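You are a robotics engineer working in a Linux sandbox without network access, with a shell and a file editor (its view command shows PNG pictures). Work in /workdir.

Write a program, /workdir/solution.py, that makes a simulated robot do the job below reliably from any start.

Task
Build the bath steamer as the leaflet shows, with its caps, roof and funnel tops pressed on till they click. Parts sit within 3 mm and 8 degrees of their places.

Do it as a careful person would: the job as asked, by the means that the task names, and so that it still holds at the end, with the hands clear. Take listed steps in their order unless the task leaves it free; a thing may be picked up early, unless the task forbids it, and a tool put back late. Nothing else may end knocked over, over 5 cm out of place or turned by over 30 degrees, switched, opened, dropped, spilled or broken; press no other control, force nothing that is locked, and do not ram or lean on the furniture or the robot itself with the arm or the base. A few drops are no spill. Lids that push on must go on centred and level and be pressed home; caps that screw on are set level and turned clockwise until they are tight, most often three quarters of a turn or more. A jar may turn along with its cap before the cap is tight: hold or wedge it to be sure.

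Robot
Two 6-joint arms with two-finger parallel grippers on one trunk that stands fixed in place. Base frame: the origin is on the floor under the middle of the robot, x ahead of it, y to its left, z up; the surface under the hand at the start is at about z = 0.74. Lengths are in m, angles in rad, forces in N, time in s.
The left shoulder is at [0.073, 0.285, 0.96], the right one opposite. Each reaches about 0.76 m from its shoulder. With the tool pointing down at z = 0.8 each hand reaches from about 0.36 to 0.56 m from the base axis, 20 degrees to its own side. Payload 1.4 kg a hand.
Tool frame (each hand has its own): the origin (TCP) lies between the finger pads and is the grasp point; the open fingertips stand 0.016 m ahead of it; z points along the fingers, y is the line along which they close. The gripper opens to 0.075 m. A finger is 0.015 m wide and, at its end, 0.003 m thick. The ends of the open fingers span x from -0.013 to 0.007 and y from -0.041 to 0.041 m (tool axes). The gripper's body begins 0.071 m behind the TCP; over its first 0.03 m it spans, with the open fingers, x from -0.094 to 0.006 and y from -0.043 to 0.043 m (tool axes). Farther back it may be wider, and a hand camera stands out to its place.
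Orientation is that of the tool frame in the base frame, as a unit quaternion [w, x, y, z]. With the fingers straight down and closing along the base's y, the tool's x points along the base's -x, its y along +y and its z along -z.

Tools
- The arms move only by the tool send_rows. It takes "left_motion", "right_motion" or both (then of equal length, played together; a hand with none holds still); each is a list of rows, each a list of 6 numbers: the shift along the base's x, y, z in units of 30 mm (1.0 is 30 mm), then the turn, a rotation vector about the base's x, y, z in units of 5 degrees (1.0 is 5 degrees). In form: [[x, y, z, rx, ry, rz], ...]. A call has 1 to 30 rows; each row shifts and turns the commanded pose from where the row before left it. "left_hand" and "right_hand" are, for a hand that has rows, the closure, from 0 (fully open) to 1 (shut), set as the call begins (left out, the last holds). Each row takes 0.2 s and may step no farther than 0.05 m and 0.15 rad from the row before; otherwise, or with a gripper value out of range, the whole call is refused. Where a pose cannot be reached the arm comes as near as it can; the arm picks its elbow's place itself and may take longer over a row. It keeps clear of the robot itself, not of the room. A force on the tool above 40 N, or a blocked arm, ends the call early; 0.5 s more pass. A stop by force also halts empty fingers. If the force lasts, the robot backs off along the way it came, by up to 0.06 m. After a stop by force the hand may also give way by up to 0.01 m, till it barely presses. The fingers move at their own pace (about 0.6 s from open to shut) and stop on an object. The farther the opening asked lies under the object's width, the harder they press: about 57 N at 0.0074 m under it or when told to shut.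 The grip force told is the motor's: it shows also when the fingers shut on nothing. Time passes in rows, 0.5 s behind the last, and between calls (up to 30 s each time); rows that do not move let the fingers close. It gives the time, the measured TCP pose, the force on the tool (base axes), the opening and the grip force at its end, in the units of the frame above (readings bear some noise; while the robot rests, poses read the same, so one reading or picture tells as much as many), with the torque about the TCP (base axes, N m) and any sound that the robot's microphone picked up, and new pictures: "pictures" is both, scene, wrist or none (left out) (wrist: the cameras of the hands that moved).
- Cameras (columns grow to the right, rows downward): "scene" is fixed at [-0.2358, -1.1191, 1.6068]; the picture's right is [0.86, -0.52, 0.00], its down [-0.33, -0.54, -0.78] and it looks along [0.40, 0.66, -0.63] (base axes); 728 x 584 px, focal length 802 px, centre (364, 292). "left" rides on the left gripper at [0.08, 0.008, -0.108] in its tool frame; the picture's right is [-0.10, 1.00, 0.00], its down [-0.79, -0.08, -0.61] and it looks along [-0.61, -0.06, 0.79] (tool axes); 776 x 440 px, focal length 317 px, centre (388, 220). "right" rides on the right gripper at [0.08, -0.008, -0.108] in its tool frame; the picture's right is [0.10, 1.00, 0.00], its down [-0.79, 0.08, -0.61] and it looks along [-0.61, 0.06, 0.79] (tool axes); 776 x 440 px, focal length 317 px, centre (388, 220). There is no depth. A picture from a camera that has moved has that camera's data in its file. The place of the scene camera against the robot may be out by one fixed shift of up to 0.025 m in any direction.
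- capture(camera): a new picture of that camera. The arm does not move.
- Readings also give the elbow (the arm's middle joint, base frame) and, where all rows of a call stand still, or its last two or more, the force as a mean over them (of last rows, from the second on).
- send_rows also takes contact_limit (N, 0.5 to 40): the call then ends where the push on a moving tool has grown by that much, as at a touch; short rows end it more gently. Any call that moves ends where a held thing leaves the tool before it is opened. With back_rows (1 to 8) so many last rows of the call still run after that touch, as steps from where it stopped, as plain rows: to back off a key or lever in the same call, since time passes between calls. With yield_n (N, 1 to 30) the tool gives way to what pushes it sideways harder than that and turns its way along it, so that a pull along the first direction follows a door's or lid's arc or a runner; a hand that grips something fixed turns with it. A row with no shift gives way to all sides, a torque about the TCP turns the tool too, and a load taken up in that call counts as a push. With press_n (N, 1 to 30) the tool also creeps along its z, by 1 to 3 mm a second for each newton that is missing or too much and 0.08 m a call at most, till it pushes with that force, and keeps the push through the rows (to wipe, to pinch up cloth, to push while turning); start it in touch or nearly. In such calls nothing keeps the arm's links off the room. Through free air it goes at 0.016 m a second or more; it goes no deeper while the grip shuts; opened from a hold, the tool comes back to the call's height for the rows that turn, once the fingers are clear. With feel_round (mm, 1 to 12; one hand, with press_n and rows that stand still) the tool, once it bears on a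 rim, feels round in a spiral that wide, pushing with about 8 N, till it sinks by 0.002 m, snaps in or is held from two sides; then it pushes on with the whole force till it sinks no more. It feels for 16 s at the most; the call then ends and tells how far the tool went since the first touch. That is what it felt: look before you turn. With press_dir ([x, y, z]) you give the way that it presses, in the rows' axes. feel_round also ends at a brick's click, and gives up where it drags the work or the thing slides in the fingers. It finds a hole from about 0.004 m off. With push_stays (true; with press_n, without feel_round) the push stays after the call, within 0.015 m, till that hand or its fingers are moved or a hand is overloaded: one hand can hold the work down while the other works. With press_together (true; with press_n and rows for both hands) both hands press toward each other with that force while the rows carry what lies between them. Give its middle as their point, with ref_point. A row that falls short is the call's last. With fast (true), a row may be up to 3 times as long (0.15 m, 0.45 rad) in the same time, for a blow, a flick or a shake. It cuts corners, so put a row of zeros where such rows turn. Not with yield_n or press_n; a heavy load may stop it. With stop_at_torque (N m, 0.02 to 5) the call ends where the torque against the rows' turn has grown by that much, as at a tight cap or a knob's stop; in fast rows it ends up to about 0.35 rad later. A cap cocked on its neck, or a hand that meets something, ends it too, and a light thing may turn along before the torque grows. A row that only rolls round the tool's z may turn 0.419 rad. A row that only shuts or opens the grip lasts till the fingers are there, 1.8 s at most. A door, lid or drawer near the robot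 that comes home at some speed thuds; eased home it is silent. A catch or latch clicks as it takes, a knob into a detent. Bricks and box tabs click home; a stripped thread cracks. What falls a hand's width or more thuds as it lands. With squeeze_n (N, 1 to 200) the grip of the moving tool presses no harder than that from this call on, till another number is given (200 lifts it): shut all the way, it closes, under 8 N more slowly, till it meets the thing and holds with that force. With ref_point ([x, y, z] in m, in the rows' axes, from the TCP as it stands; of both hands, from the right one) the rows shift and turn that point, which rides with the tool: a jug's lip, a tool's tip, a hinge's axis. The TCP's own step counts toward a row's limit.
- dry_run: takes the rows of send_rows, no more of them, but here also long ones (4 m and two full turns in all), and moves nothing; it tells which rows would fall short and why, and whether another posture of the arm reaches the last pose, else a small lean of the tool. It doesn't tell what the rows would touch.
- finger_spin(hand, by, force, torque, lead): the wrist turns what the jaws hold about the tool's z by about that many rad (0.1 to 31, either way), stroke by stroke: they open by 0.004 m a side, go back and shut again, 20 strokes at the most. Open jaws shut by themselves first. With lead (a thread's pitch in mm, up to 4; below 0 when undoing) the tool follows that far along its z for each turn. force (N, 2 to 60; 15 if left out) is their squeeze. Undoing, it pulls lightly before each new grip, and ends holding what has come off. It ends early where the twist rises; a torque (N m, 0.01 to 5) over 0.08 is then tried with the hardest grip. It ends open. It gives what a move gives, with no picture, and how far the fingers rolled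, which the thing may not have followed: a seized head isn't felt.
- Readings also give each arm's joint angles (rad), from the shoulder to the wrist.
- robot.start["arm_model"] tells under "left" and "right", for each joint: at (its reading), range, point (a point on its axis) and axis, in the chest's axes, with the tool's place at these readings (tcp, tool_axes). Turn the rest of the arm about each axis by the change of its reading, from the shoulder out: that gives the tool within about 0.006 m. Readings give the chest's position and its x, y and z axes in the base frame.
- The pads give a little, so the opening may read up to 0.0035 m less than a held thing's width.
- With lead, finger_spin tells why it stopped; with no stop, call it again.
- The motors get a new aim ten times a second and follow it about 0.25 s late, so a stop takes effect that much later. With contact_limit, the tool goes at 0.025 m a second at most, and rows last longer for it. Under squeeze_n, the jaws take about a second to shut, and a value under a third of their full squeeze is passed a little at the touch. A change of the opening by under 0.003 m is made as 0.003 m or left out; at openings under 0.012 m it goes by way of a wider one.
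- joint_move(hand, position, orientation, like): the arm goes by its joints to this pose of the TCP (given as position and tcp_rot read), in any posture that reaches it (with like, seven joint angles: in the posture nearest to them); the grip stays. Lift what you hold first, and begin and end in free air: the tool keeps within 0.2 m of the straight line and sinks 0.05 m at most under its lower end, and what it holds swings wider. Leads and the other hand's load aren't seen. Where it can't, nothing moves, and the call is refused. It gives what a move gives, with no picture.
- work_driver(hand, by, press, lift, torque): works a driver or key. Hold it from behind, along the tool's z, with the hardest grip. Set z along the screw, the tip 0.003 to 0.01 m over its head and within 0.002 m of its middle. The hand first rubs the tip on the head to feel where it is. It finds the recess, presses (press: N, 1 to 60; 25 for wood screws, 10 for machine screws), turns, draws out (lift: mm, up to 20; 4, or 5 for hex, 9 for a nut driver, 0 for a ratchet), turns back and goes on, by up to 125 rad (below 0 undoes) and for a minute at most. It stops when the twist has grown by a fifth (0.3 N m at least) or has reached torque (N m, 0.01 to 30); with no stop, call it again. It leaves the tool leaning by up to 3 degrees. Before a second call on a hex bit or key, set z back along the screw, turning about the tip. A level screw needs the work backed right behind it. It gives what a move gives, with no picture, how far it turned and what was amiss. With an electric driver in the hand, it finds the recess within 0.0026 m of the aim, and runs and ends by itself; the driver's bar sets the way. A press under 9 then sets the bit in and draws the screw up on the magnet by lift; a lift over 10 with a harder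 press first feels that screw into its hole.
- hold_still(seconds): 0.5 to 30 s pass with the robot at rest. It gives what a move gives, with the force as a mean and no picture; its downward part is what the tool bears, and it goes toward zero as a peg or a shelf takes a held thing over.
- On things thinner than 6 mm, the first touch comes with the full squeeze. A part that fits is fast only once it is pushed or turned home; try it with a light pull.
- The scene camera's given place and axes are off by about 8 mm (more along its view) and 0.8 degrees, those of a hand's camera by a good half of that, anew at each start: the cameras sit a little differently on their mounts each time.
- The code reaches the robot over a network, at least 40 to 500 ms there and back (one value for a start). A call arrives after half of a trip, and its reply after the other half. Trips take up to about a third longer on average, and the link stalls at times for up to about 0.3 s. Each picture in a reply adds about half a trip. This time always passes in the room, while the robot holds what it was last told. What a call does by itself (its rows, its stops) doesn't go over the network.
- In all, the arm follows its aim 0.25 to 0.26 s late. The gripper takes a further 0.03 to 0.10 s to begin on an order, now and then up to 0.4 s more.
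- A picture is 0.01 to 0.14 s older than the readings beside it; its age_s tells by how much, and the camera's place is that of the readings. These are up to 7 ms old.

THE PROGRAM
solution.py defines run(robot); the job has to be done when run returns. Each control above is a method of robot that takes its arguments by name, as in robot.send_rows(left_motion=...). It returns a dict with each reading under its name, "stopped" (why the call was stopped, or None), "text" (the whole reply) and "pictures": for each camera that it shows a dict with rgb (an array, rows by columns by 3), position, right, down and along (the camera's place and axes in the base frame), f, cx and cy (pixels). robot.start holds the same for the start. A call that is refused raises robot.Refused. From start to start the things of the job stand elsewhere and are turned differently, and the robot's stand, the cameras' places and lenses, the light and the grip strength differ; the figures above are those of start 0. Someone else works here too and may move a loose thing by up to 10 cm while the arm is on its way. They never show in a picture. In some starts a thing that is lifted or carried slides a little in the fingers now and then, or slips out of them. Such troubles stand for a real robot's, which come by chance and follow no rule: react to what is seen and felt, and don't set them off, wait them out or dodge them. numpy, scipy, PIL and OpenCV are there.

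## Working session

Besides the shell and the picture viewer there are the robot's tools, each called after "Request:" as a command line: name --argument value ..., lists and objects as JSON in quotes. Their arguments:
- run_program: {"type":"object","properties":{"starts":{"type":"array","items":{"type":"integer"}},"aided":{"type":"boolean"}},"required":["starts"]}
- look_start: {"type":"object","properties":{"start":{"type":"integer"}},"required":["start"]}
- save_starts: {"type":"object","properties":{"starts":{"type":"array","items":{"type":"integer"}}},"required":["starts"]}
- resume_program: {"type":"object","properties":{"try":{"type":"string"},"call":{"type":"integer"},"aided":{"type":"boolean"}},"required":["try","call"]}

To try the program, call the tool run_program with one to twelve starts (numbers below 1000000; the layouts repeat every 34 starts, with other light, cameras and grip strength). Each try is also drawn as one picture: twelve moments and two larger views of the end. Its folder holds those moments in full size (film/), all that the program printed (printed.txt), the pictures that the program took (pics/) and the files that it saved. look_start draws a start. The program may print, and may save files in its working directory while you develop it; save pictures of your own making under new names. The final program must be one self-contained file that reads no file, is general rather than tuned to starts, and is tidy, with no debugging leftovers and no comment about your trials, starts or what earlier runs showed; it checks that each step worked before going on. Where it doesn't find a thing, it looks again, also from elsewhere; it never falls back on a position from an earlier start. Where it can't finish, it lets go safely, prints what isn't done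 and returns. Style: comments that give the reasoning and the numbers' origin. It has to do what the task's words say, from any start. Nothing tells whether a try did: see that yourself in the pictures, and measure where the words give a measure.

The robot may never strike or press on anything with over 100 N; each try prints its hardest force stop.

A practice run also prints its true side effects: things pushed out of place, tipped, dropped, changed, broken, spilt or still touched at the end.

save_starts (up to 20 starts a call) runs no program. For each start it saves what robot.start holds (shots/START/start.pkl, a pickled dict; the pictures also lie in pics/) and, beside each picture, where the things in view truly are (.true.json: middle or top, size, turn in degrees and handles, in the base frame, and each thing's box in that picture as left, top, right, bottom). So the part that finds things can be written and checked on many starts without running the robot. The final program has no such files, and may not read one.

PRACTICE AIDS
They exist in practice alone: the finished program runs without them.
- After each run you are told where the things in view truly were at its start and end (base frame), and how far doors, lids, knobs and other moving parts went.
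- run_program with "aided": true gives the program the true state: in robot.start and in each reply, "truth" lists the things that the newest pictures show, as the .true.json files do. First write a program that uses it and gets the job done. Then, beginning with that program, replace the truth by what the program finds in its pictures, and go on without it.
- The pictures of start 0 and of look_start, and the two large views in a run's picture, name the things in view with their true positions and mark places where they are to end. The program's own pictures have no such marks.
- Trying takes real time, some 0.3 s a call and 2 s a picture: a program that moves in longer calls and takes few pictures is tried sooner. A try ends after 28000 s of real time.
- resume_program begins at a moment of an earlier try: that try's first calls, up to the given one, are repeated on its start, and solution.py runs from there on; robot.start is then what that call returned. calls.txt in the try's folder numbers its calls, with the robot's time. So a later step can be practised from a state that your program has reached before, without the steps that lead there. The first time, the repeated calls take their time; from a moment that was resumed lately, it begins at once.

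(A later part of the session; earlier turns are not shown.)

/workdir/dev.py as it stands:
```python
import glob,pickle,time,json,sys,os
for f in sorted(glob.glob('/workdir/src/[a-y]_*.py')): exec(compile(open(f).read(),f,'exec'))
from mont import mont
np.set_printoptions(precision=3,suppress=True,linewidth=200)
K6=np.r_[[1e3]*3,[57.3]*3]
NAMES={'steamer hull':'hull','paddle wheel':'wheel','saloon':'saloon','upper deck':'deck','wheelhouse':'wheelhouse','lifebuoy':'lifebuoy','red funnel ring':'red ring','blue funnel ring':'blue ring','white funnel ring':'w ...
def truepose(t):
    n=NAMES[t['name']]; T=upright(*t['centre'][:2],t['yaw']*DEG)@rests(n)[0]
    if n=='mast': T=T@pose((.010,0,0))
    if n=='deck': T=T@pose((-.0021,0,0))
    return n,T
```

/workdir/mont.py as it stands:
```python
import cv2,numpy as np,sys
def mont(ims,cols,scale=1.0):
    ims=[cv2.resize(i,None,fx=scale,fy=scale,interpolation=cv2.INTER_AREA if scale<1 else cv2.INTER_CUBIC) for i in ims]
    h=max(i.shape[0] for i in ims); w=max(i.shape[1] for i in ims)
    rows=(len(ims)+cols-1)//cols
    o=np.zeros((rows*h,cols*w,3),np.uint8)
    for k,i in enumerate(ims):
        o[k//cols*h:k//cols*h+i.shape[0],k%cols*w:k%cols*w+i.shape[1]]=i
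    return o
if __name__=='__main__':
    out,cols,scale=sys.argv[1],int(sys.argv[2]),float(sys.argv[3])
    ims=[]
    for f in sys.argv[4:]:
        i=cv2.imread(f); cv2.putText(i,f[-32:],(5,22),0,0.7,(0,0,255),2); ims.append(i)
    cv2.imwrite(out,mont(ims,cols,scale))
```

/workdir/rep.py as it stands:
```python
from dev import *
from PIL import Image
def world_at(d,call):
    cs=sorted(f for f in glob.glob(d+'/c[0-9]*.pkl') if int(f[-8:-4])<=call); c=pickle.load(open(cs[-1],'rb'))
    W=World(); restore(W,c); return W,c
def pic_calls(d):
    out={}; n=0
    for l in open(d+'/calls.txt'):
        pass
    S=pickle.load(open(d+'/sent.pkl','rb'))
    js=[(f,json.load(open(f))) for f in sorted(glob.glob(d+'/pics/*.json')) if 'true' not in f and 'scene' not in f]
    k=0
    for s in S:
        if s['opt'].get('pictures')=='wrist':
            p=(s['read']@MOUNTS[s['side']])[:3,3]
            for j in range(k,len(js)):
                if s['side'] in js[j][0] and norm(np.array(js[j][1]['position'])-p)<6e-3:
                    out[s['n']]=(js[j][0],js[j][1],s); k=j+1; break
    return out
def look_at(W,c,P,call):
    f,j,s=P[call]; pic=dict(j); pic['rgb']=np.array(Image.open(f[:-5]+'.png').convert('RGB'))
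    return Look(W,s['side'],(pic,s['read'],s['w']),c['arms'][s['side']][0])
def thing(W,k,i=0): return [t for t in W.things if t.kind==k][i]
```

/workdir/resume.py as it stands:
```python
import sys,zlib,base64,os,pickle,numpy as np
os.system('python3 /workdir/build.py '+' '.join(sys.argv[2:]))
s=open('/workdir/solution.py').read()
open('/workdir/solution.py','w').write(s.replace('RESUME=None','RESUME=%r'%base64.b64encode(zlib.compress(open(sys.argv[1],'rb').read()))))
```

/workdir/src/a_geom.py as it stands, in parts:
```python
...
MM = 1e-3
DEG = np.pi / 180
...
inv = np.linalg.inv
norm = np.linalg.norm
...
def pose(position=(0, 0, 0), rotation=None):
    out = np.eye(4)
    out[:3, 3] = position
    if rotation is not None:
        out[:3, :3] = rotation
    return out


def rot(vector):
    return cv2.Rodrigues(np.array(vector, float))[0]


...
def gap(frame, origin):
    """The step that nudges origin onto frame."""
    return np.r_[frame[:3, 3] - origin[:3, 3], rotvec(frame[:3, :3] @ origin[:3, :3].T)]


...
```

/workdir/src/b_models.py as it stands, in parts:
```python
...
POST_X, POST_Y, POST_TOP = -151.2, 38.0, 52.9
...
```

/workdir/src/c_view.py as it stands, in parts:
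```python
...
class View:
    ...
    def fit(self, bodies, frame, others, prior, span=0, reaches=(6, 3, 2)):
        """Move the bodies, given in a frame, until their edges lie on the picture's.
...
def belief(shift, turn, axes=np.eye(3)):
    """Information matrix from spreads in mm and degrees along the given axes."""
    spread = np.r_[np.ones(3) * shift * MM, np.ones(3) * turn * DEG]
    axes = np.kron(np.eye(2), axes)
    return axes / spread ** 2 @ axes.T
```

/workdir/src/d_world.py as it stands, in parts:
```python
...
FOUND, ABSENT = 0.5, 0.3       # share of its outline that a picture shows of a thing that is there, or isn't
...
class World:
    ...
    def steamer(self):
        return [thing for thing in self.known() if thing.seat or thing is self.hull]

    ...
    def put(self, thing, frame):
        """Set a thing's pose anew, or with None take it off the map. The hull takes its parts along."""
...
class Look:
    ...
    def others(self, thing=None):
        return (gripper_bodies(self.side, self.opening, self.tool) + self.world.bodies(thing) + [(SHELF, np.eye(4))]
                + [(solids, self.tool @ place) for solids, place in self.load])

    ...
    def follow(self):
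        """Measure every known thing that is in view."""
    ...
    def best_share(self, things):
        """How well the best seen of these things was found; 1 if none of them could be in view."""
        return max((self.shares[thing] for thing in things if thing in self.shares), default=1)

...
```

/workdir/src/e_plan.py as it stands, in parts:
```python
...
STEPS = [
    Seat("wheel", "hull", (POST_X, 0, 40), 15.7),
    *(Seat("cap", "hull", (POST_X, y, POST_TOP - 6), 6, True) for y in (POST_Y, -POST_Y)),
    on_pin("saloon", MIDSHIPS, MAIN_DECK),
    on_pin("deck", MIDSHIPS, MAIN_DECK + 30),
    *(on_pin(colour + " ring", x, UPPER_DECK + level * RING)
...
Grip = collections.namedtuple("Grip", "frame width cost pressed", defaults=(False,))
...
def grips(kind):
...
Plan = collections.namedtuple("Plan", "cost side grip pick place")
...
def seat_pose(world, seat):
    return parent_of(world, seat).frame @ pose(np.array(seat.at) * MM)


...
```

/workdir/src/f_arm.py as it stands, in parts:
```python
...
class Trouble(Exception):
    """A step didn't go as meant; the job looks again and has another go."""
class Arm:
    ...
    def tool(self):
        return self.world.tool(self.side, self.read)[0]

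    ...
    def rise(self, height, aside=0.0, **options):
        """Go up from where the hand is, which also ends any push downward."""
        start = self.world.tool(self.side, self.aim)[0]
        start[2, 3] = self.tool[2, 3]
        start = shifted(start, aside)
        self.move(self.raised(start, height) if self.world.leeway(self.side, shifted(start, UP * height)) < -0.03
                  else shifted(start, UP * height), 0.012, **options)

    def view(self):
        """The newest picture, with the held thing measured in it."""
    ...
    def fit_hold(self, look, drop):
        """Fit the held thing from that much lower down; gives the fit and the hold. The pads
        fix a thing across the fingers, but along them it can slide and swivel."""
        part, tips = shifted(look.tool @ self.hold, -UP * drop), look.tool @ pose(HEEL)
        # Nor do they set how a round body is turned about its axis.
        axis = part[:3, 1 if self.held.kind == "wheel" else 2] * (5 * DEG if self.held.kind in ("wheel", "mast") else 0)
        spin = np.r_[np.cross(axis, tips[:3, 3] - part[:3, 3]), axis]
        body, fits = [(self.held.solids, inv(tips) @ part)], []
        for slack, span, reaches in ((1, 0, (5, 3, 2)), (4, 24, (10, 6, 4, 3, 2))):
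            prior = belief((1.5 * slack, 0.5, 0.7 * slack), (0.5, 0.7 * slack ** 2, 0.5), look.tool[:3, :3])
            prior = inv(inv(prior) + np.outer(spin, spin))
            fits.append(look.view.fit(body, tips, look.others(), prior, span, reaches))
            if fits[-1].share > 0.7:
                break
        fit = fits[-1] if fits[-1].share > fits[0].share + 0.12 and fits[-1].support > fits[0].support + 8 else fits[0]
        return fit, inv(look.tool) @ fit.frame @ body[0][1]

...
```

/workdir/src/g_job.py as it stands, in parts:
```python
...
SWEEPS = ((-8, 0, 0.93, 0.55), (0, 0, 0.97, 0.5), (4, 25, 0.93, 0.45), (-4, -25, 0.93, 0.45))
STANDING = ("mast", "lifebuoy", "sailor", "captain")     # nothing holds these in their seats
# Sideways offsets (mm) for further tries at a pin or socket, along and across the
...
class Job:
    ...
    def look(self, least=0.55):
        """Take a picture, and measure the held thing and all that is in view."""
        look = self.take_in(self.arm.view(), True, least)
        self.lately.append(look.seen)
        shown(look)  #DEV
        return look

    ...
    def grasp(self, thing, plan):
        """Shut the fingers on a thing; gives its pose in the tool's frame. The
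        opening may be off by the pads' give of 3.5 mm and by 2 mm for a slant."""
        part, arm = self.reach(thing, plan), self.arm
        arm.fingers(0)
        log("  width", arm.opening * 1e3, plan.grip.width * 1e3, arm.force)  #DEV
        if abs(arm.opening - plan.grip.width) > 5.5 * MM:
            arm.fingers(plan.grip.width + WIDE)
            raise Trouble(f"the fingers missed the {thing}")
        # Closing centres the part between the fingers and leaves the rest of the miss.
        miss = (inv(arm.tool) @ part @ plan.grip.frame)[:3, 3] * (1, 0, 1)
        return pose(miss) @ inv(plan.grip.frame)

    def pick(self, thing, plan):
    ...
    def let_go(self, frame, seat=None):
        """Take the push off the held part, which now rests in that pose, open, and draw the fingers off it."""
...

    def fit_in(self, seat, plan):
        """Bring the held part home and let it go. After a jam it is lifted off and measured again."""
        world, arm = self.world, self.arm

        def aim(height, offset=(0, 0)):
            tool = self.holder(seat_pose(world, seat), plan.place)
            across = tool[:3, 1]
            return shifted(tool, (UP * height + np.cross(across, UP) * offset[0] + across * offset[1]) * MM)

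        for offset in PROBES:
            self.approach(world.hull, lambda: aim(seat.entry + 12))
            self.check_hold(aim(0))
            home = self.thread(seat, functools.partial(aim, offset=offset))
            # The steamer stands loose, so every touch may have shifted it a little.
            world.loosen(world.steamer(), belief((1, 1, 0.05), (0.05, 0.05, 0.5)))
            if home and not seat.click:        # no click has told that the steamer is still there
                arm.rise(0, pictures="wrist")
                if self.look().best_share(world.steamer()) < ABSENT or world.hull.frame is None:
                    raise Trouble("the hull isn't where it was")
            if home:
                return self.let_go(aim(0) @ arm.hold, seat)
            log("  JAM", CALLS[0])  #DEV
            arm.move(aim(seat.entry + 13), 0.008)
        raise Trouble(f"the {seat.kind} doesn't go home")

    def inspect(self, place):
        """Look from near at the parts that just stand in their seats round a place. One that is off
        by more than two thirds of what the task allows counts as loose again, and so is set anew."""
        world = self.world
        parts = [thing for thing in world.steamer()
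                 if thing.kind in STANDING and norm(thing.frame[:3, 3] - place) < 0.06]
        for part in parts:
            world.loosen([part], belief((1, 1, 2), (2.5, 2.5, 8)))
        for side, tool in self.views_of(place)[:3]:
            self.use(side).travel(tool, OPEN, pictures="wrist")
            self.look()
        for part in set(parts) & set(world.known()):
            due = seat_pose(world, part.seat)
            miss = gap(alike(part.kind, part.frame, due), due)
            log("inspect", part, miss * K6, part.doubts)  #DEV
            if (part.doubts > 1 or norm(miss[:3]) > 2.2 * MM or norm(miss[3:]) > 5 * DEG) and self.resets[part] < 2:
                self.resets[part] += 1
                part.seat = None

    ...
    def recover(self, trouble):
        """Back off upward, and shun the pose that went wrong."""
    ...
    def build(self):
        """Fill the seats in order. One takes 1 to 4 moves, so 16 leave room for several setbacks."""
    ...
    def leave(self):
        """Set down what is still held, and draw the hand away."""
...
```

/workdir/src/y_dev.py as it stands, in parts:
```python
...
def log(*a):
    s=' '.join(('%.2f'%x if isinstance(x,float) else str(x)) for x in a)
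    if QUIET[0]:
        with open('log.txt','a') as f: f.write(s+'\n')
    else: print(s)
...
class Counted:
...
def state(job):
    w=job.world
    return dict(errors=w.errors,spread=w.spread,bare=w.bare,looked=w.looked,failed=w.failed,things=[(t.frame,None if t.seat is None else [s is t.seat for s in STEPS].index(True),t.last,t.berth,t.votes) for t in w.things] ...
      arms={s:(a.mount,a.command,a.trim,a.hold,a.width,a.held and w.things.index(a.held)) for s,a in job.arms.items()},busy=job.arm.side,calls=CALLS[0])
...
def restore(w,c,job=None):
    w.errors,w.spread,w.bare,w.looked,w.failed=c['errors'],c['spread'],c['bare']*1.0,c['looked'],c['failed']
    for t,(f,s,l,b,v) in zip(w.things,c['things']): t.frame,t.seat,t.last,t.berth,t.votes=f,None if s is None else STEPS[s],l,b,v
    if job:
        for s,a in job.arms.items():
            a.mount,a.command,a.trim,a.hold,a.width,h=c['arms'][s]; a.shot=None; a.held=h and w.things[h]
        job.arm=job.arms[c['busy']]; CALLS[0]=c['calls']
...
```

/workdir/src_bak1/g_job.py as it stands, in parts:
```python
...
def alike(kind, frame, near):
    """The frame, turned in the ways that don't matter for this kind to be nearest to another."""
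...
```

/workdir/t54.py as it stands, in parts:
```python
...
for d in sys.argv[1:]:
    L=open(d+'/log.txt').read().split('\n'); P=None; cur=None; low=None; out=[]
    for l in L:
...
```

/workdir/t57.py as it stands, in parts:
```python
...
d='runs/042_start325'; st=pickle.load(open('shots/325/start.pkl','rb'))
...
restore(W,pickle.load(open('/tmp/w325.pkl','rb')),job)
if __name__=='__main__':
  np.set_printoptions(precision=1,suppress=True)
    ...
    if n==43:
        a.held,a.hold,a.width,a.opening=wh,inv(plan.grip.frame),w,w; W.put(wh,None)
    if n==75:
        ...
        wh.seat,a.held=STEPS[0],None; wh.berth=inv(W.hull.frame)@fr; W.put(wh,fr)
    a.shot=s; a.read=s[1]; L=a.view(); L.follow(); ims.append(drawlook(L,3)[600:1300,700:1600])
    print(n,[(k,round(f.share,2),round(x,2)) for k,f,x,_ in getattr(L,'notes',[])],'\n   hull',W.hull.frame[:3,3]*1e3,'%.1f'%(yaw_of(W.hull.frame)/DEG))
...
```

View /tmp/a.jpg

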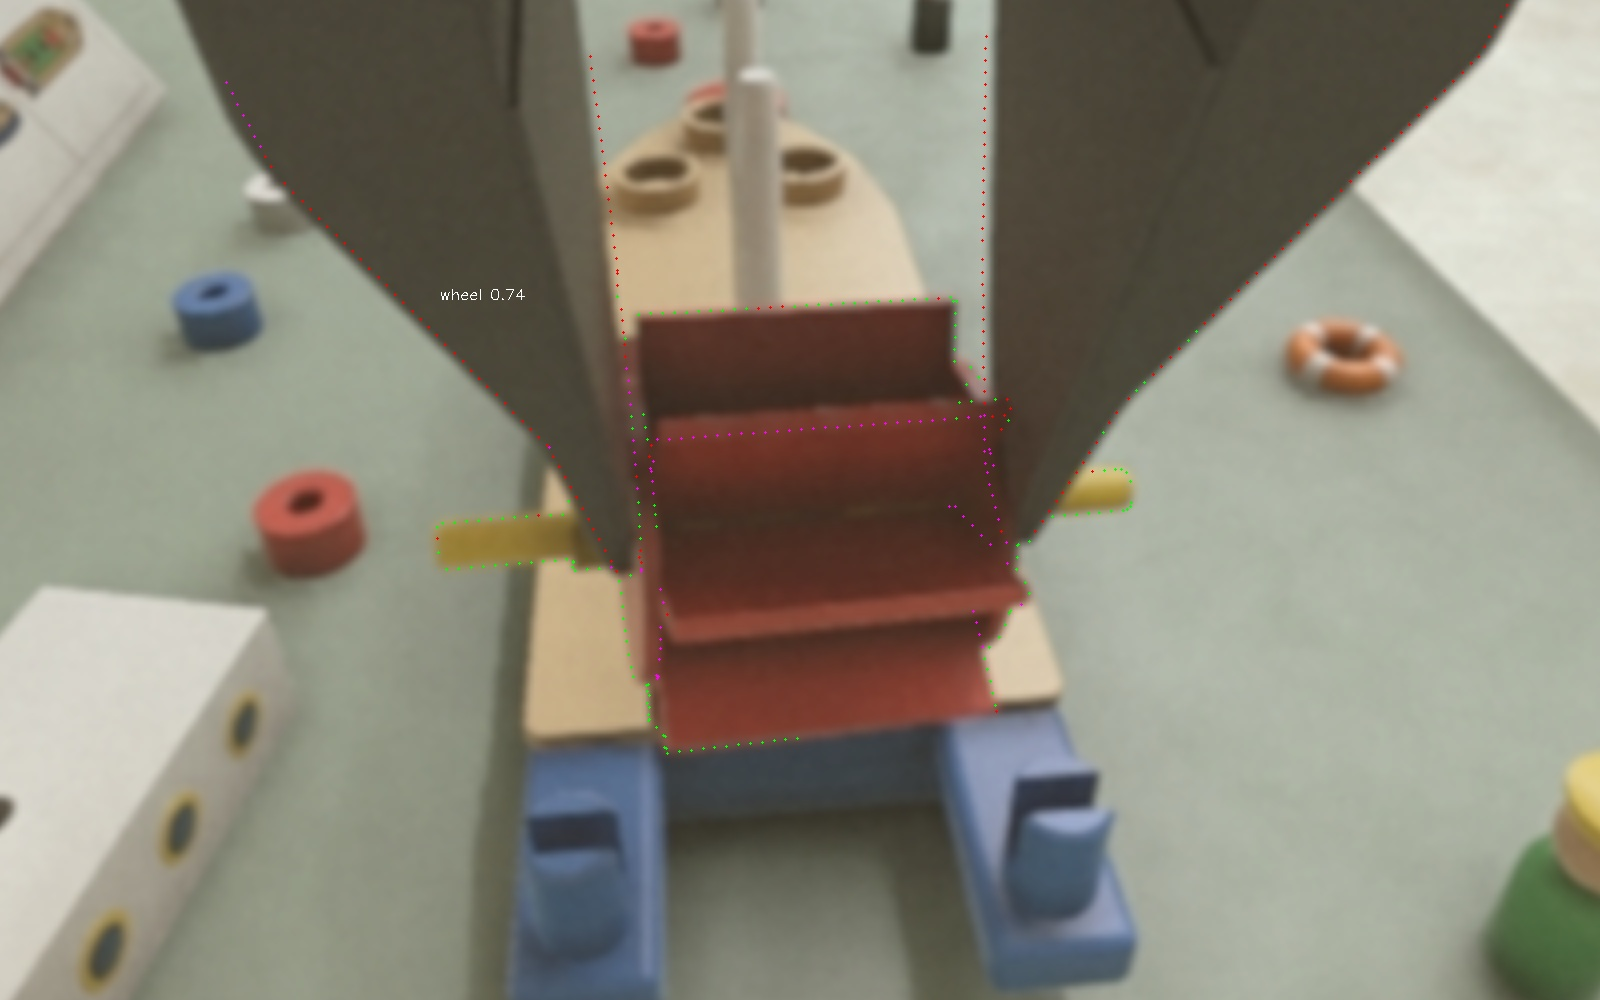

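```bash
cd /workdir && cat > t59.py <<'E'
from rep import *
import dev,sys
from multiprocessing import Pool
dev.QUIET[0]=True
def one(d):
    np.set_printoptions(precision=1,suppress=True)
    try:
        lines=open(d+'/log.txt').read().split('\n')
        c0=[int(l.split('call')[1].split()[0]) for l in lines if l.startswith(('wheel left','wheel right'))][-1]
        c1=[int(l.split('call')[1].split()[0]) for l in lines if l.startswith(('cap left','cap right'))][0]
    except Exception: return d+' -'
    W,c=world_at(d,c0); P=pic_calls(d); wh=thing(W,'wheel'); W.put(wh,None); out=d
    ns=[n for n in P if c0<n<c1 and .040<P[n][2]['w']<.0465]
    for n in ns:
        L=look_at(W,c,P,n); L.load=[(wh.solids,inv(grips('wheel')[0].frame))]; L.follow(); L.load=[]
        out+='\n  %d w %.1f'%(n,P[n][2]['w']*1e3)
        for t in (.5,4):
            fs=[L.view.fit([(wh.solids,pose())],L.tool@inv(grips('wheel')[0].frame)@pose(rotation=rot((0,k*DEG,0))),L.others(),belief((3,.5*(1+(t>1)),2),(t,8,t),L.tool[:3,:3]),0,(8,5,3,2)) for k in (-15,0,15)]
            f=max(fs,key=lambda f:f.support); h=inv(L.tool)@f.frame
            out+='  | %.2f %3.0f %s %s'%(f.share,f.support,h[:3,3]*1e3,h[[0,2],1]/DEG)
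            if t<1: out+=' '+str([round(float(g.share),2) for g in fs])
    return out
if __name__=='__main__':
    for o in Pool(4).imap(one,sorted(glob.glob('runs/03[47]_*'))): print(o)
E
nproc; time OMP_NUM_THREADS=1 python3 t59.py
```

```text
2
runs/034_start202
  30 w 42.8  | 0.85 142 [-0.5  0.1 21.7] [-0.  -0.2] [0.77, 0.58, 0.85]  | 0.85 143 [-0.5  0.1 21.7] [ 0.  -0.3]
  31 w 42.8  | 0.81 133 [-0.6  0.1 21.8] [-0.  -0.2] [0.73, 0.55, 0.81]  | 0.82 135 [-0.6  0.1 21.8] [ 0.  -0.3]
  40 w 42.8  | 0.67  88 [-1.2  0.1 22.1] [-0.  -0.1] [0.68, 0.52, 0.67]  | 0.67  88 [-1.1  0.1 22.1] [ 0.  -0.2]
runs/034_start203
  29 w 42.9  | 0.64  42 [-0.7 -0.  21.2] [ 0.  -0.1] [0.52, 0.64, 0.63]  | 0.64  41 [-0.7  0.  21.3] [ 0.2 -0.3]
  30 w 42.9  | 0.66  40 [-0.7 -0.  22.2] [-0.2 -0.1] [0.53, 0.65, 0.66]  | 0.66  40 [-0.7 -0.  22.2] [-0.1 -0.3]
  39 w 42.9  | 0.63  22 [-0.9 -0.  22.5] [-0. -0.] [0.61, 0.6, 0.63]  | 0.63  24 [-0.9 -0.1 22.4] [-0.2  0.3]
runs/034_start204
  32 w 42.9  | 0.81  83 [-0.9 -0.  22.4] [-0.   0.1] [0.7, 0.71, 0.81]  | 0.81  83 [-0.9 -0.  22.4] [-0.1  0.2]
  33 w 42.9  | 0.78  78 [-0.9 -0.  22.4] [-0.   0.1] [0.65, 0.69, 0.78]  | 0.78  79 [-0.9 -0.  22.4] [-0.1  0.3]
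  42 w 42.9  | 0.67  35 [-1.1 -0.  22.8] [0.2 0.1] [0.5, 0.57, 0.67]  | 0.67  35 [-1.1 -0.  22.8] [0.2 0.1]
runs/034_start205
  29 w 42.9  | 0.77  76 [-1.2 -0.1 22.2] [0.2 0. ] [0.73, 0.57, 0.77]  | 0.77  76 [-1.2 -0.1 22.2] [ 0.3 -0.1]
  30 w 42.9  | 0.76  76 [-1.1 -0.1 22. ] [0.2 0.1] [0.71, 0.53, 0.76]  | 0.76  75 [-1.1 -0.1 22. ] [0.2 0.2]
  43 w 42.9  | 0.57  27 [-2.1 -0.1 21.5] [ 0.1 -0.1] [0.64, 0.5, 0.57]  | 0.57  29 [-2.1  0.2 21.5] [ 0.6 -1. ]
runs/034_start206
  30 w 43.0  | 0.86 136 [-1.   0.1 21. ] [-0.1 -0. ] [0.62, 0.86, 0.86]  | 0.86 136 [-1.  0. 21.] [-0.2  0.1]
  31 w 43.0  | 0.85 137 [-1.   0.1 21. ] [-0.1 -0. ] [0.6, 0.79, 0.85]  | 0.85 137 [-1.   0.1 21. ] [-0.1  0. ]
  40 w 43.0  | 0.74  96 [-1.2  0.1 21.2] [-0.1 -0. ] [0.57, 0.74, 0.74]  | 0.75  96 [-1.2  0.1 21.2] [-0.2  0.1]
runs/034_start207
  30 w 42.9  | 0.87 128 [-1.7  0.1 22. ] [-0.2  0.1] [0.87, 0.81, 0.87]  | 0.87 128 [-1.7  0.1 22. ] [-0.3  0.2]
  31 w 42.9  | 0.82 117 [-1.8  0.1 22. ] [-0.2  0. ] [0.82, 0.77, 0.82]  | 0.82 117 [-1.8  0.1 22.1] [-0.3  0. ]
  44 w 42.9  | 0.69  60 [-3.3 -0.1 23.7] [0.  0.1] [0.69, 0.53, 0.69]  | 0.69  60 [-3.3 -0.1 23.7] [-0.1  0.3]
runs/034_start208
  33 w 42.9  | 0.81  91 [-0.4 -0.  21.5] [-0.1  0.1] [0.59, 0.79, 0.81]  | 0.79  92 [-0.3 -0.  21.1] [-0.2  0.1]
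  34 w 42.9  | 0.82  97 [-0.4 -0.  21.6] [-0.1  0.1] [0.75, 0.82, 0.82]  | 0.82  97 [-0.4 -0.1 21.6] [-0.2  0.2]
  47 w 42.9  | 0.67  51 [-0.5 -0.  22. ] [-0.   0.1] [0.56, 0.64, 0.67]  | 0.66  51 [-0.5 -0.  22. ] [-0.1  0.1]
runs/034_start212
  29 w 43.0  | 0.71  41 [-0.4 -0.1 22.6] [-0.1  0.1] [0.71, 0.72, 0.71]  | 0.73  42 [-0.4 -0.2 22.6] [-0.2  0.4]
  30 w 43.0  | 0.77  70 [-0.2 -0.1 22.1] [0.  0.2] [0.7, 0.77, 0.75]  | 0.77  69 [-0.2 -0.1 22.1] [-0.   0.3]
  43 w 43.0  | 0.66  37 [-0.3 -0.  22.2] [0.1 0.2] [0.49, 0.66, 0.66]  | 0.66  37 [-0.3 -0.1 22.2] [0.1 0.3]
runs/034_start96
  29 w 43.0  | 0.76  87 [-1.7 -0.1 23.3] [-0.2  0. ] [0.63, 0.76, 0.79]  | 0.77  88 [-1.7 -0.1 23.3] [-0.3  0.2]
  30 w 43.0  | 0.76  94 [-1.4 -0.  23.1] [-0.1  0.1] [0.59, 0.76, 0.79]  | 0.76  94 [-1.4 -0.1 23.1] [-0.2  0.2]
  39 w 43.0  | 0.63  50 [-1.5 -0.  23. ] [-0.1  0.1] [0.54, 0.63, 0.66]  | 0.63  51 [-1.6 -0.1 23. ] [-0.4  0.5]
runs/034_start97
  46 w 42.9  | 0.78  60 [-2.1 -0.  21.6] [ 0.  -0.2] [0.74, 0.74, 0.78]  | 0.77  60 [-2.2  0.  21.8] [ 0.1 -0.5]
  47 w 42.9  | 0.72  49 [-2.  -0.  21.6] [ 0.  -0.1] [0.68, 0.69, 0.72]  | 0.73  49 [-2.   0.  21.6] [ 0.1 -0.3]
  60 w 42.9  | 0.61  17 [-2.5 -0.1 23.1] [-0.2 -0.1] [0.5, 0.55, 0.61]  | 0.61  17 [-2.5 -0.1 23. ] [-0.3 -0.1]
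runs/034_start98
  30 w 43.0  | 0.82  77 [-0.8  0.  22.3] [0.1 0.1] [0.56, 0.7, 0.82]  | 0.82  77 [-0.8 -0.  22.3] [0.  0.2]
  31 w 43.0  | 0.75  77 [-0.6  0.1 21.6] [ 0.1 -0. ] [0.65, 0.75, 0.78]  | 0.75  77 [-0.6  0.1 21.6] [ 0.1 -0.1]
  40 w 43.0  | 0.67  47 [-0.7  0.  22.5] [0.1 0.1] [0.54, 0.62, 0.67]  | 0.67  48 [-0.8  0.  22.5] [0.1 0.1]
runs/034_start99
  29 w 42.8  | 0.71  73 [ 0.2 -0.  21.8] [ 0.1 -0.2] [0.78, 0.78, 0.71]  | 0.71  71 [ 0.2 -0.  21.8] [ 0.2 -0.4]
  30 w 42.8  | 0.74  60 [ 0.   0.  22.4] [ 0.1 -0.1] [0.74, 0.74, 0.65]  | 0.74  61 [ 0.   0.  22.4] [ 0.1 -0.3]
  43 w 42.8  | 0.55  28 [-0.1 -0.1 22. ] [-0.  -0.1] [0.6, 0.59, 0.55]  | 0.55  30 [-0.  0. 22.] [ 0.1 -0.3]
runs/037_start203
  29 w 42.9  | 0.64  40 [-1.1 -0.  21.2] [ 0.  -0.2] [0.53, 0.64, 0.6]  | 0.63  41 [-1.2  0.1 21.3] [ 0.2 -0.6]
  30 w 42.9  | 0.65  39 [-1.  -0.  21.2] [ 0.1 -0. ] [0.52, 0.65, 0.65]  | 0.65  39 [-1. -0. 22.] [-0.  -0.1]
  47 w 42.9  | 0.65  23 [-1.4 -0.1 22.5] [-0.1 -0. ] [0.62, 0.63, 0.65]  | 0.65  22 [-1.4 -0.1 22.6] [-0.2  0. ]
runs/037_start208
  29 w 42.9  | 0.84  98 [-0.7  0.  21.7] [ 0.1 -0.1] [0.62, 0.79, 0.84]  | 0.84  98 [-0.7  0.  21.7] [ 0.2 -0.3]
  30 w 42.9  | 0.82 102 [-0.7  0.  21.7] [ 0.1 -0.2] [0.73, 0.79, 0.82]  | 0.82 102 [-0.6  0.1 21.7] [ 0.2 -0.3]
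  39 w 42.9  | 0.68  56 [-0.8 -0.  22.1] [ 0. -0.] [0.52, 0.64, 0.68]  | 0.68  55 [-0.8  0.  22.1] [ 0.1 -0.2]
runs/037_start213
  30 w 42.9  | 0.88 131 [-0.5  0.  21. ] [ 0.  -0.1] [0.6, 0.88, 0.88]  | 0.88 132 [-0.5  0.1 21.1] [ 0.  -0.2]
  31 w 42.9  | 0.82 119 [-0.6  0.  21.1] [-0. -0.] [0.53, 0.82, 0.82]  | 0.82 119 [-0.6  0.  21.1] [-0.  -0.1]
  40 w 42.9  | 0.64  69 [-1.1  0.1 21.7] [-0.1 -0.1] [0.63, 0.64, 0.64]  | 0.64  71 [-1.1  0.1 21.6] [ 0.  -0.2]
runs/037_start214
  47 w 42.8  | 0.81 103 [-0.7  0.  21.6] [-0.2 -0.1] [0.54, 0.81, 0.81]  | 0.81 103 [-0.7  0.  21.6] [-0.2 -0.2]
  48 w 42.8  | 0.80  94 [-0.8  0.  21.6] [-0.2 -0.1] [0.56, 0.8, 0.8]  | 0.80  94 [-0.8  0.  21.6] [-0.2 -0.2]
  57 w 42.8  | 0.63  49 [-0.9  0.1 21.7] [-0.2 -0.2] [0.45, 0.63, 0.63]  | 0.63  50 [-0.9  0.1 21.7] [-0.2 -0.3]
runs/037_start215
  29 w 43.0  | 0.82  91 [-1.3  0.  21.8] [-0.  -0.3] [0.6, 0.78, 0.82]  | 0.82  91 [-1.3  0.1 21.8] [ 0.1 -0.5]
  30 w 43.0  | 0.78  88 [-1.3  0.1 21.9] [-0.1 -0.3] [0.7, 0.74, 0.78]  | 0.78  89 [-1.3  0.1 21.8] [-0.  -0.4]
  43 w 43.0  | 0.66  46 [-1.4 -0.  22. ] [-0.1 -0.2] [0.52, 0.62, 0.66]  | 0.66  46 [-1.4  0.  22.1] [-0.  -0.3]
runs/037_start216
  29 w 43.0  | 0.82  74 [-0.8 -0.  21.1] [ 0.1 -0.2] [0.76, 0.76, 0.82]  | 0.82  73 [-0.8  0.  21.1] [ 0.2 -0.4]
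  30 w 43.0  | 0.83  85 [-0.6  0.  21. ] [ 0.2 -0.2] [0.77, 0.77, 0.83]  | 0.83  87 [-0.6  0.  21. ] [ 0.2 -0.3]
  39 w 43.0  | 0.66  35 [-0.7  0.  21. ] [ 0.1 -0. ] [0.54, 0.6, 0.66]  | 0.66  35 [-0.7  0.1 21. ] [ 0.3 -0.3]
runs/037_start217
  29 w 42.9  | 0.79  90 [-1.6  0.  22.9] [ 0.1 -0.2] [0.71, 0.73, 0.79]  | 0.79  89 [-1.6  0.  22.9] [ 0.2 -0.3]
  30 w 42.9  | 0.74  84 [-1.6  0.  22.9] [ 0.1 -0.2] [0.66, 0.7, 0.74]  | 0.74  83 [-1.6  0.1 22.9] [ 0.2 -0.4]
  39 w 42.9  | 0.64  43 [-1.7 -0.  23.1] [ 0.2 -0. ] [0.5, 0.57, 0.64]  | 0.64  41 [-1.7  0.  23.1] [ 0.4 -0.3]
runs/037_start218
  29 w 42.9  | 0.81  87 [-1.2  0.1 21.1] [-0.1 -0.3] [0.57, 0.77, 0.81]  | 0.80  88 [-1.2  0.2 21.1] [ 0.1 -0.5]
  30 w 42.9  | 0.77  79 [-1.2  0.1 21.1] [-0.  -0.2] [0.67, 0.73, 0.77]  | 0.77  80 [-1.2  0.2 21.1] [ 0.1 -0.4]
  39 w 42.9  | 0.66  41 [-1.2  0.1 21.2] [-0.1 -0.1] [0.51, 0.61, 0.66]  | 0.66  41 [-1.2  0.1 21.2] [ 0.  -0.3]
runs/037_start219
  29 w 43.0  | 0.77  80 [-0.7 -0.1 21.9] [0.1 0. ] [0.69, 0.77, 0.81]  | 0.77  80 [-0.7 -0.1 21.9] [ 0.2 -0. ]
  30 w 43.0  | 0.74  68 [-0.7 -0.1 21.9] [0.1 0.1] [0.58, 0.74, 0.76]  | 0.74  68 [-0.7 -0.1 21.9] [0.  0.2]
  39 w 43.0  | 0.63  34 [-0.8 -0.  21.8] [0.1 0.1] [0.58, 0.63, 0.66]  | 0.62  32 [-0.8 -0.  21.7] [0.  0.2]
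runs/037_start220
  29 w 43.0  | 0.81  81 [-0.8 -0.  21.2] [ 0.2 -0.1] [0.81, 0.81, 0.73]  | 0.81  81 [-0.8  0.  21.2] [ 0.3 -0.4]
  30 w 43.0  | 0.80  79 [-0.8  0.  21.1] [ 0.2 -0.1] [0.8, 0.8, 0.71]  | 0.80  78 [-0.8  0.  21.1] [ 0.3 -0.3]
  39 w 43.0  | 0.66  39 [-0.7 -0.  21.1] [ 0.2 -0. ] [0.66, 0.66, 0.6]  | 0.67  40 [-0.8 -0.  21.2] [ 0.3 -0.2]
runs/037_start221
  34 w 43.0  | 0.78  96 [-0.4  0.  21.3] [ 0.2 -0.2] [0.56, 0.78, 0.82]  | 0.78  97 [-0.4  0.1 21.3] [ 0.4 -0.6]
  35 w 43.0  | 0.79  92 [-0.6  0.  21.8] [ 0.1 -0.1] [0.71, 0.75, 0.79]  | 0.80  92 [-0.6  0.1 21.8] [ 0.2 -0.3]
  44 w 43.0  | 0.64  50 [-0.5  0.  21.3] [0.1 0. ] [0.53, 0.64, 0.67]  | 0.67  51 [-0.7 -0.  22.2] [ 0.3 -0.1]
runs/037_start92
  29 w 43.0  | 0.81  67 [-0.3 -0.  21.4] [-0.  -0.1] [0.76, 0.76, 0.81]  | 0.81  67 [-0.3 -0.  21.4] [-0.  -0.1]
  30 w 43.0  | 0.77  37 [-0.4 -0.  21.4] [-0.1 -0.1] [0.75, 0.72, 0.77]  | 0.77  36 [-0.4 -0.  21.4] [-0.1 -0.1]
  39 w 43.0  | 0.63  24 [-0.3 -0.  21.4] [-0.  -0.1] [0.53, 0.63, 0.63]  | 0.63  24 [-0.3  0.  21.5] [ 0.  -0.2]
real	0m47.616s
user	1m28.719s
sys	0m2.936s
```

```bash
cd /workdir && cp -r src src_bak9 && cat ed.py lq.sh && python3 - <<'E'
import re
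def sub(f,a,b):
    s=open('src/'+f).read(); assert s.count(a)==1,(f,a,s.count(a)); open('src/'+f,'w').write(s.replace(a,b))
sub('g_job.py','''        # Closing centres the part between the fingers and leaves the rest of the miss.
        miss = (inv(arm.tool) @ part @ plan.grip.frame)[:3, 3] * (1, 0, 1)
        return pose(miss) @ inv(plan.grip.frame)
''','''        # Closing centres the part between the fingers and leaves the rest of the miss. A grip
        # doesn't mind how the wheel's paddles stand, but a fit does, so the part's own turn is kept.
        miss = (inv(arm.tool) @ part @ plan.grip.frame)[:3, 3] * (1, 0, 1)
        return pose(miss) @ inv(part @ plan.grip.frame) @ thing.frame
''')
sub('f_arm.py','''        body, fits = [(self.held.solids, inv(tips) @ part)], []
        for slack, span, reaches in ((1, 0, (5, 3, 2)), (4, 24, (10, 6, 4, 3, 2))):
            prior = belief((1.5 * slack, 0.5, 0.7 * slack), (0.5, 0.7 * slack ** 2, 0.5), look.tool[:3, :3])
''','''        body, fits = [(self.held.solids, inv(tips) @ part)], []
        for slack, span, reaches in ((1, 0, (5, 3, 2)), (4, 24, (10, 6, 4, 3, 2))):
            # The wheel is held by the very tips and can cock between them, which its long axle shows to 0.5 degrees.
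            cock = 1.5 * slack if self.held.kind == "wheel" else 0.5
            prior = belief((1.5 * slack, 0.5, 0.7 * slack), (cock, 0.7 * slack ** 2, cock), look.tool[:3, :3])
''')
sub('g_job.py','''STANDING = ("mast", "lifebuoy", "sailor", "captain")     # nothing holds these in their seats''',
 '''UNGUIDED = ("wheel", "mast", "lifebuoy", "sailor", "captain")     # no click or long pin vouches for their seats''')
s=open('src/g_job.py').read(); open('src/g_job.py','w').write(s.replace('STANDING','UNGUIDED'))
sub('g_job.py','''            if home and not seat.click:        # no click has told that the steamer is still there
                arm.rise(0, pictures="wrist")
                if self.look().best_share(world.steamer()) < ABSENT or world.hull.frame is None:
                    raise Trouble("the hull isn't where it was")
            if home:
                return self.let_go(aim(0) @ arm.hold, seat)
''','''            if home and (seat.click or self.looks_home(seat)):
                return self.let_go(aim(0) @ arm.hold, seat)
''')
sub('g_job.py','''    def fit_in(self, seat, plan):
''','''    def looks_home(self, seat):
        """A part also goes all the way down if it has shoved the steamer aside, so a picture has to show it in
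        its seat. The nearest such miss is an axle end beside its slot: 3 mm of axle and 8 mm of post."""
        world, arm = self.world, self.arm
        arm.rise(0, pictures="wrist")
        if self.look().best_share(world.steamer()) < ABSENT or world.hull.frame is None:
            raise Trouble("the hull isn't where it was")
        due = seat_pose(world, seat)
        miss = gap(alike(seat.kind, arm.tool @ arm.hold, due), due)
        log("  home?", miss * K6, (norm(miss[:2]) + abs(miss[5]) * POST_Y * MM) / MM)  #DEV
        return norm(miss[:2]) + abs(miss[5]) * POST_Y * MM < 6.5 * MM

    def fit_in(self, seat, plan):
''')
sub('g_job.py','''Look from near at the parts that just stand in their seats round a place.''','''Look from near at the parts that just rest in their seats round a place.''')
E
grep -n "STANDING\|UNGUIDED" src/*.py; cat build.py; ls *.py | tr '\n' ' '; cat dev.py
```

```text
def sub(f,*pairs):
    f='/workdir/src/'+[x for x in __import__('os').listdir('/workdir/src') if x.startswith(f+'_')][0]
    s=open(f).read()
    for a,b in zip(pairs[::2],pairs[1::2]):
        if isinstance(a,tuple):
            assert s.count(a[0])==1,(s.count(a[0]),a)
            i=s.index(a[0]); j=s.index(a[1],i+1) if a[1] else len(s); s=s[:i]+b+s[j:]
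        else:
            assert s.count(a)==1,(s.count(a),a); s=s.replace(a,b)
    open(f,'w').write(s)
for d in "$@"; do echo "== $d"; sed -n '/^missing/,$p' $d/log.txt | grep -E "^(missing \[.+\]|TROUBLE|found|lost|CLEAR|FETCH|TOW|poor|  JAM|  ! )|None inf" | grep -v snap | sed 's/  */ /g' | cut -c1-110 | head -${N:-14}; done
src/g_job.py:13:UNGUIDED = ("wheel", "mast", "lifebuoy", "sailor", "captain")     # no click or long pin vouches for their seats
src/g_job.py:326:                 if thing.kind in UNGUIDED and norm(thing.frame[:3, 3] - place) < 0.06]
src/g_job.py:410:        return self.inspect(thing.frame[:3, 3]) if thing.kind in UNGUIDED and thing.frame is not None else None
import glob,sys,re
# usage: build.py [final | extra.py]
arg=sys.argv[1] if len(sys.argv)>1 else None
s=''.join(open(f).read() for f in sorted(glob.glob('/workdir/src/[a-x]_*.py')))
if arg=='final': s=''.join(l for l in s.splitlines(True) if '#DEV' not in l)
else:
    s+=open('/workdir/src/y_dev.py').read()
    if arg: s+=open(arg).read()
compile(s,'solution.py','exec')
open('/workdir/solution.py','w').write(s); print(len(s.splitlines()),'lines')
ba.py ba2.py base.py build.py dev.py ed.py endm.py fba.py final_v1.py final_v2.py geo.py holds.py mont.py pmodels.py rep.py resume.py sn.py solution.py st.py t1.py t2.py t24.py t25.py t26.py t27.py t28.py t29.py t3.py t30.py t31.py t32.py t33.py t34.py t35.py t36.py t37.py t38.py t4.py t40.py t41.py t42.py t43.py t44.py t45.py t46.py t47.py t48.py t49.py t5.py t50.py t51.py t52.py t53.py t54.py t55.py t56.py t57.py t58.py t59.py t_cov.py t_cov2.py t_h.py t_pen.py x1.py x_drop.py x_dry.py x_lim.py x_sag.py x_settle.py x_stick.py x_survey.py import glob,pickle,time,json,sys,os
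for f in sorted(glob.glob('/workdir/src/[a-y]_*.py')): exec(compile(open(f).read(),f,'exec'))
from mont import mont
np.set_printoptions(precision=3,suppress=True,linewidth=200)
K6=np.r_[[1e3]*3,[57.3]*3]
NAMES={'steamer hull':'hull','paddle wheel':'wheel','saloon':'saloon','upper deck':'deck','wheelhouse':'wheelhouse','lifebuoy':'lifebuoy','red funnel ring':'red ring','blue funnel ring':'blue ring','white funnel ring':'white ring','toy captain':'captain','toy sailor':'sailor','mast':'mast','bearing cap':'cap','wheelhouse roof':'roof','funnel top':'funnel top'}
def truepose(t):
    n=NAMES[t['name']]; T=upright(*t['centre'][:2],t['yaw']*DEG)@rests(n)[0]
    if n=='mast': T=T@pose((.010,0,0))
    if n=='deck': T=T@pose((-.0021,0,0))
    return n,T
```

```bash
cd /workdir && python3 - <<'E'
s=open('t57.py').read()
s=s.replace("a.held,a.hold,a.width,a.opening=wh,inv(plan.grip.frame),w,w;","a.held,a.hold,a.width,a.opening=wh,inv(alike('wheel',wh.frame,plan.pick@inv(plan.grip.frame))@plan.grip.frame)@wh.frame,w,w;")
s=s.replace(".0425",".0445")
s=s.replace("    a.shot=s; a.read=s[1];","    if n in (43,75): c=state(job); c['calls']=n; c['plan']=(plan.grip.frame,plan.pick,plan.place); pickle.dump(c,open('/tmp/s325_%d.pkl'%n,'wb'))\n    a.shot=s; a.read=s[1];")
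open('t57.py','w').write(s)
E
python3 t57.py | grep -v "^[0-9][0-9] \|   hull"
cat > x_wheel.py <<'E'

def run(robot):
    import base64,zlib
    QUIET[0]=False
    c=pickle.loads(zlib.decompress(base64.b64decode(RESUME)))
    job=Job(Counted(robot)); restore(job.world,c,job)
    for a in job.arms.values(): a.aim=a.command=a.read; a.width=a.opening
    log('opening',job.arm.opening*1e3)
    try:
        if job.arm.held: job.fit_in(STEPS[0],Plan(0,'left',Grip(c['plan'][0],.0442,0),*c['plan'][1:]))
        else: job.look(); job.inspect(seat_pose(job.world,STEPS[0])[:3,3])
    except Trouble as t: job.recover(t)
    del STEPS[3:]
    job.build(); job.leave()
    pickle.dump(SENT,open('sent.pkl','wb'))
E
python3 resume.py /tmp/s325_43.pkl x_wheel.py
```

```text
left [-1.8  7.7 -5.6 -0.   0.1 -0.5]
right [-2.8  0.  -0.8  0.3  0.2 -0. ]
plan 5.314003152803763 [57, 18]
  hold 0.70 [-5.8  0.4  3.2 -5.9 -2.8 -3.8] 
   wheel in seat [ 2.1  2.4 71.4  4.5 -0.   6.4]
  hold 0.66 [ 0.1 -0.  -0.1 -0.1  0.3 -0.2] 
   wheel in seat [ 2.4  1.4 28.2  4.7 -0.   5.4]
  hold 0.70 [-0.1  0.   0.2  0.2 -0.1  0.3] 
shifted hull [-5.4 -1.9  1.2 -0.1 -0.  -2.4]
   wheel in seat [-0.7  0.5 73.   4.5 -0.   7. ]
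  hold 0.65 [ 0.1  0.  -0.1  0.   0.3 -0. ] 
   wheel in seat [-0.2 -1.  28.8  4.2 -0.   4.7]
  hold 0.58 [-0.1 -0.   0.1 -0.1 -0.3  0.1] 
   wheel in seat [2.6 6.3 4.7 5.  0.  4.9]
shifted hull [-1.6 -7.1  1.5 -0.  -0.1 -3.1]
shifted wheel [-1.7  3.1  1.9  5.4 -0.2  2.9]
   wheel in seat [-1.7 -1.2  1.  -0.2  0.   2.5]
   wheel in seat [-1.9 -1.1  2.2 -0.1  0.   2.4]
   wheel in seat [-1.9 -1.2  2.3 -0.1 -0.   2.4]
   wheel in seat [-2.3 -1.2  2.4 -0.1  0.   2.4]
shifted wheel [ 0.7  2.5  1.9 -1.3 -2.2  4.6]
shifted red ring [-4.8 -1.2 -0.9  0.2  0.2 -0.2]
   wheel in seat [-2.9 -0.7  2.9  1.4 -0.   5.8]
2255 lines
```

Request:
resume_program --try "042_start325" --call 43

```text
start 325: the program ran to its end; ended at 247 s after 73 calls; force stops 0; side effects: none; picture: runs/044_start325/film.png
truly, at the start (base frame, m): steamer hull middle [0.503, -0.108, 0.806], turned -90.0 degrees; paddle wheel middle [0.725, 0.226, 0.766], turned -147.0 degrees; saloon middle [0.654, 0.038, 0.755], turned 76.0 degrees; upper deck middle [0.403, 0.271, 0.753], turned -90.0 degrees; wheelhouse middle [0.527, 0.172, 0.757], turned 101.0 degrees; lifebuoy middle [0.328, -0.132, 0.745], turned -69.0 degrees; red funnel ring middle [0.527, -0.413, 0.748], turned -115.0 degrees; blue funnel ring middle [0.669, -0.193, 0.748], turned -63.0 degrees; white funnel ring middle [0.318, -0.28, 0.748], turned -33.0 degrees; white funnel ring middle [0.665, -0.269, 0.748], turned -86.0 degrees; blue funnel ring middle [0.37, -0.201, 0.748], turned -41.0 degrees; red funnel ring middle [0.617, -0.086, 0.748], turned -157.0 degrees; toy captain middle [0.398, -0.407, 0.763], turned 102.0 degrees; toy sailor middle [0.374, 0.048, 0.763], turned -138.0 degrees; mast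 middle [0.58, -0.406, 0.788], turned -180.0 degrees; bearing cap middle [0.583, 0.257, 0.746], turned -119.0 degrees
truly, at the end (base frame, m): steamer hull middle [0.495, -0.109, 0.806], turned -94.0 degrees; paddle wheel middle [0.505, 0.041, 0.78], turned 86.0 degrees; saloon middle [0.654, 0.038, 0.755], turned 76.0 degrees; upper deck middle [0.403, 0.271, 0.753], turned -90.0 degrees; wheelhouse middle [0.527, 0.172, 0.757], turned 101.0 degrees; lifebuoy middle [0.328, -0.132, 0.745], turned -69.0 degrees; red funnel ring middle [0.527, -0.413, 0.748], turned -115.0 degrees; blue funnel ring middle [0.669, -0.193, 0.748], turned -63.0 degrees; white funnel ring middle [0.318, -0.28, 0.748], turned -33.0 degrees; white funnel ring middle [0.665, -0.269, 0.748], turned -86.0 degrees; blue funnel ring middle [0.37, -0.201, 0.748], turned -41.0 degrees; red funnel ring middle [0.617, -0.086, 0.748], turned -157.0 degrees; toy captain middle [0.398, -0.407, 0.763], turned 102.0 degrees; toy sailor middle [0.374, 0.048, 0.763], turned -138.0 degrees; mast middle [0.58, -0.406, 0.788], turned -180.0 degrees; bearing cap middle [0.543, 0.039, 0.792], turned -65.0 degrees
opening 43.80
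  ! off 44 [ 3.  -9.6 -5.7 -1.8 -0.4 -0.9] [-2.6  1.2  0.1]
  hold 0.75 [-6.   0.4  3.4 -5.9 -2.7 -3.6] 
shifted hull [-8.  -2.7  0.5 -0.2  0.2 -2.3]
  look 44 lifebuoy:0.45
  hold 0.61 [ 0.2  0.1 -0.3  0.   0.3  0. ] 
  resettle [-0.7  0.7 -2.7] [ 4.  -2.   1.2]
  h 16.70 [0.7 0.3 0.7] [ 0.  -0.1  0.3]
  h 14.20 [ 0.   0.  -0.3] [ 2.  -1.2  0.4]
  h 11.70 [ 0.4 -0.3  1.2] [ 0.6 -0.2  0.9]
  h 8.70 [ 0.9 -0.5  1.2] [-1.6  1.2  1. ]
  h -3.00 [0.9 0.8 2.2] [-0.8 -0.8  1.1]
  hold 0.52 [-0.2 -0.   0.2  2.1 -0.4  1.1] 
  look 58 wheel:0.52 hull:0.54
  home? [-0.2 -0.6 -0.4  0.   1.6 -2. ] 2.00
  look 61 hull:0.54
  sits [ 0.2 -0.5 -0.6 10.4 -0.2 -0.3] 0
cap left 1.29 True call 61 [22, 22]
  look 63 saloon:0.40
  at [ 0.3 -0.1 -0.8 -0.6 -0.3 -0.3] [ 1.4 -0.2  0.6]
  width 21.80 22.60 [ 1.9 -0.1  2.4]
  hold 0.87 [ 0.7 -0.1 -0.2 -0.  -0.1  0. ] 
  hold 0.86 [ 0.1  0.  -0.2  0.  -0.  -0. ] 
  resettle [-0.2  0.5 -1.4] [-2.2  0.8 -0.1]
  h 7.00 [-0.6  0.3 -1.1] [ 1.4 -0.8  1. ]
  h 4.50 [-0.5  0.1  1. ] [-3.9  1.3 -0.1]
  h 2.00 [-0.4 -0.2  1.1] [-2.8  1.4  0.7]
  h 0.00 [ 0.5 -1.   1. ] [ 1.9 -1.6  0.4]
  p -2.00 [ 0.6 -0.2  2.2] [-0.9 -0.1  2. ] [ 0.  -0.5 -0.4]
  p -4.00 [0.7 0.1 3.4] [-4.   1.9  3.1] [ 0.1 -0.4 -0.3]
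  p -6.00 [ 1.1 -0.6  5.1] [ 1.8 -1.2  8.6] [ 0.1 -0.7 -0.2]
  p -8.00 [ 1.3 -0.3  6.6] [-4.9  1.8  7.3] [-0.  -0.4 -0.1]
  p -10.00 [ 1.5 -0.1  8.2] [-1.6 -0.2  8.8] [-0.  -0.4 -0.1]
  ! 88 {'heard': 'snap'}
  p -12.00 [ 1.2 -0.1  9. ] [-4.   2.6  8.7] [ 0.1 -0.1  0.1]
  sits [ 2.2 -1.3 -0.3 -0.   0.1 -0.9] 0
cap left 0.69 True call 91 [15, 15]
deck votes 115.21
deck votes 182.68
  at [-0.  -0.8 -1.2  0.7  0.5 -0.3] [-2.8  0.7  0.2]
  width 21.60 22.60 [-2.8  0.1 -0.2]
  hold 0.80 [ 0.1 -0.   0.1 -0.   0.1  0. ] 
  hold 0.77 [-0.   0.1  0.   0.   0.  -0. ] 
  h 7.00 [ 0.1 -0.4  0.7] [ 0.  -0.8  1. ]
  h 4.50 [-1.1 -0.2  1. ] [ 1.6 -1.   0.9]
  h 2.00 [-0.4 -0.4  1.6] [-1.7  1.1 -0.3]
  h 0.00 [-0.7 -0.1  2.6] [0.3 0.8 1.5]
  p -2.00 [-0.4 -0.2  2.8] [-0.1  0.5  2.9] [ 0.4 -0.5 -0.1]
  p -4.00 [0.4 1.3 4. ] [-3.4  1.7  5.8] [ 0.3 -0.4 -0.3]
  p -6.00 [-0.   0.5  5.6] [-2.5  1.3  6.9] [ 0.5 -0.4 -0.3]
  ! 112 {'heard': 'snap'}
  p -8.00 [-0.2  1.1  6. ] [-4.2  2.4 10.8] [ 0.4 -0.  -0.2]
  sits [-0.4  0.2  0.3 -0.  -0.1  0.5] 0
```

```bash
cd /workdir && python3 resume.py /tmp/s325_75.pkl x_wheel.py
```

```text
2255 lines
```

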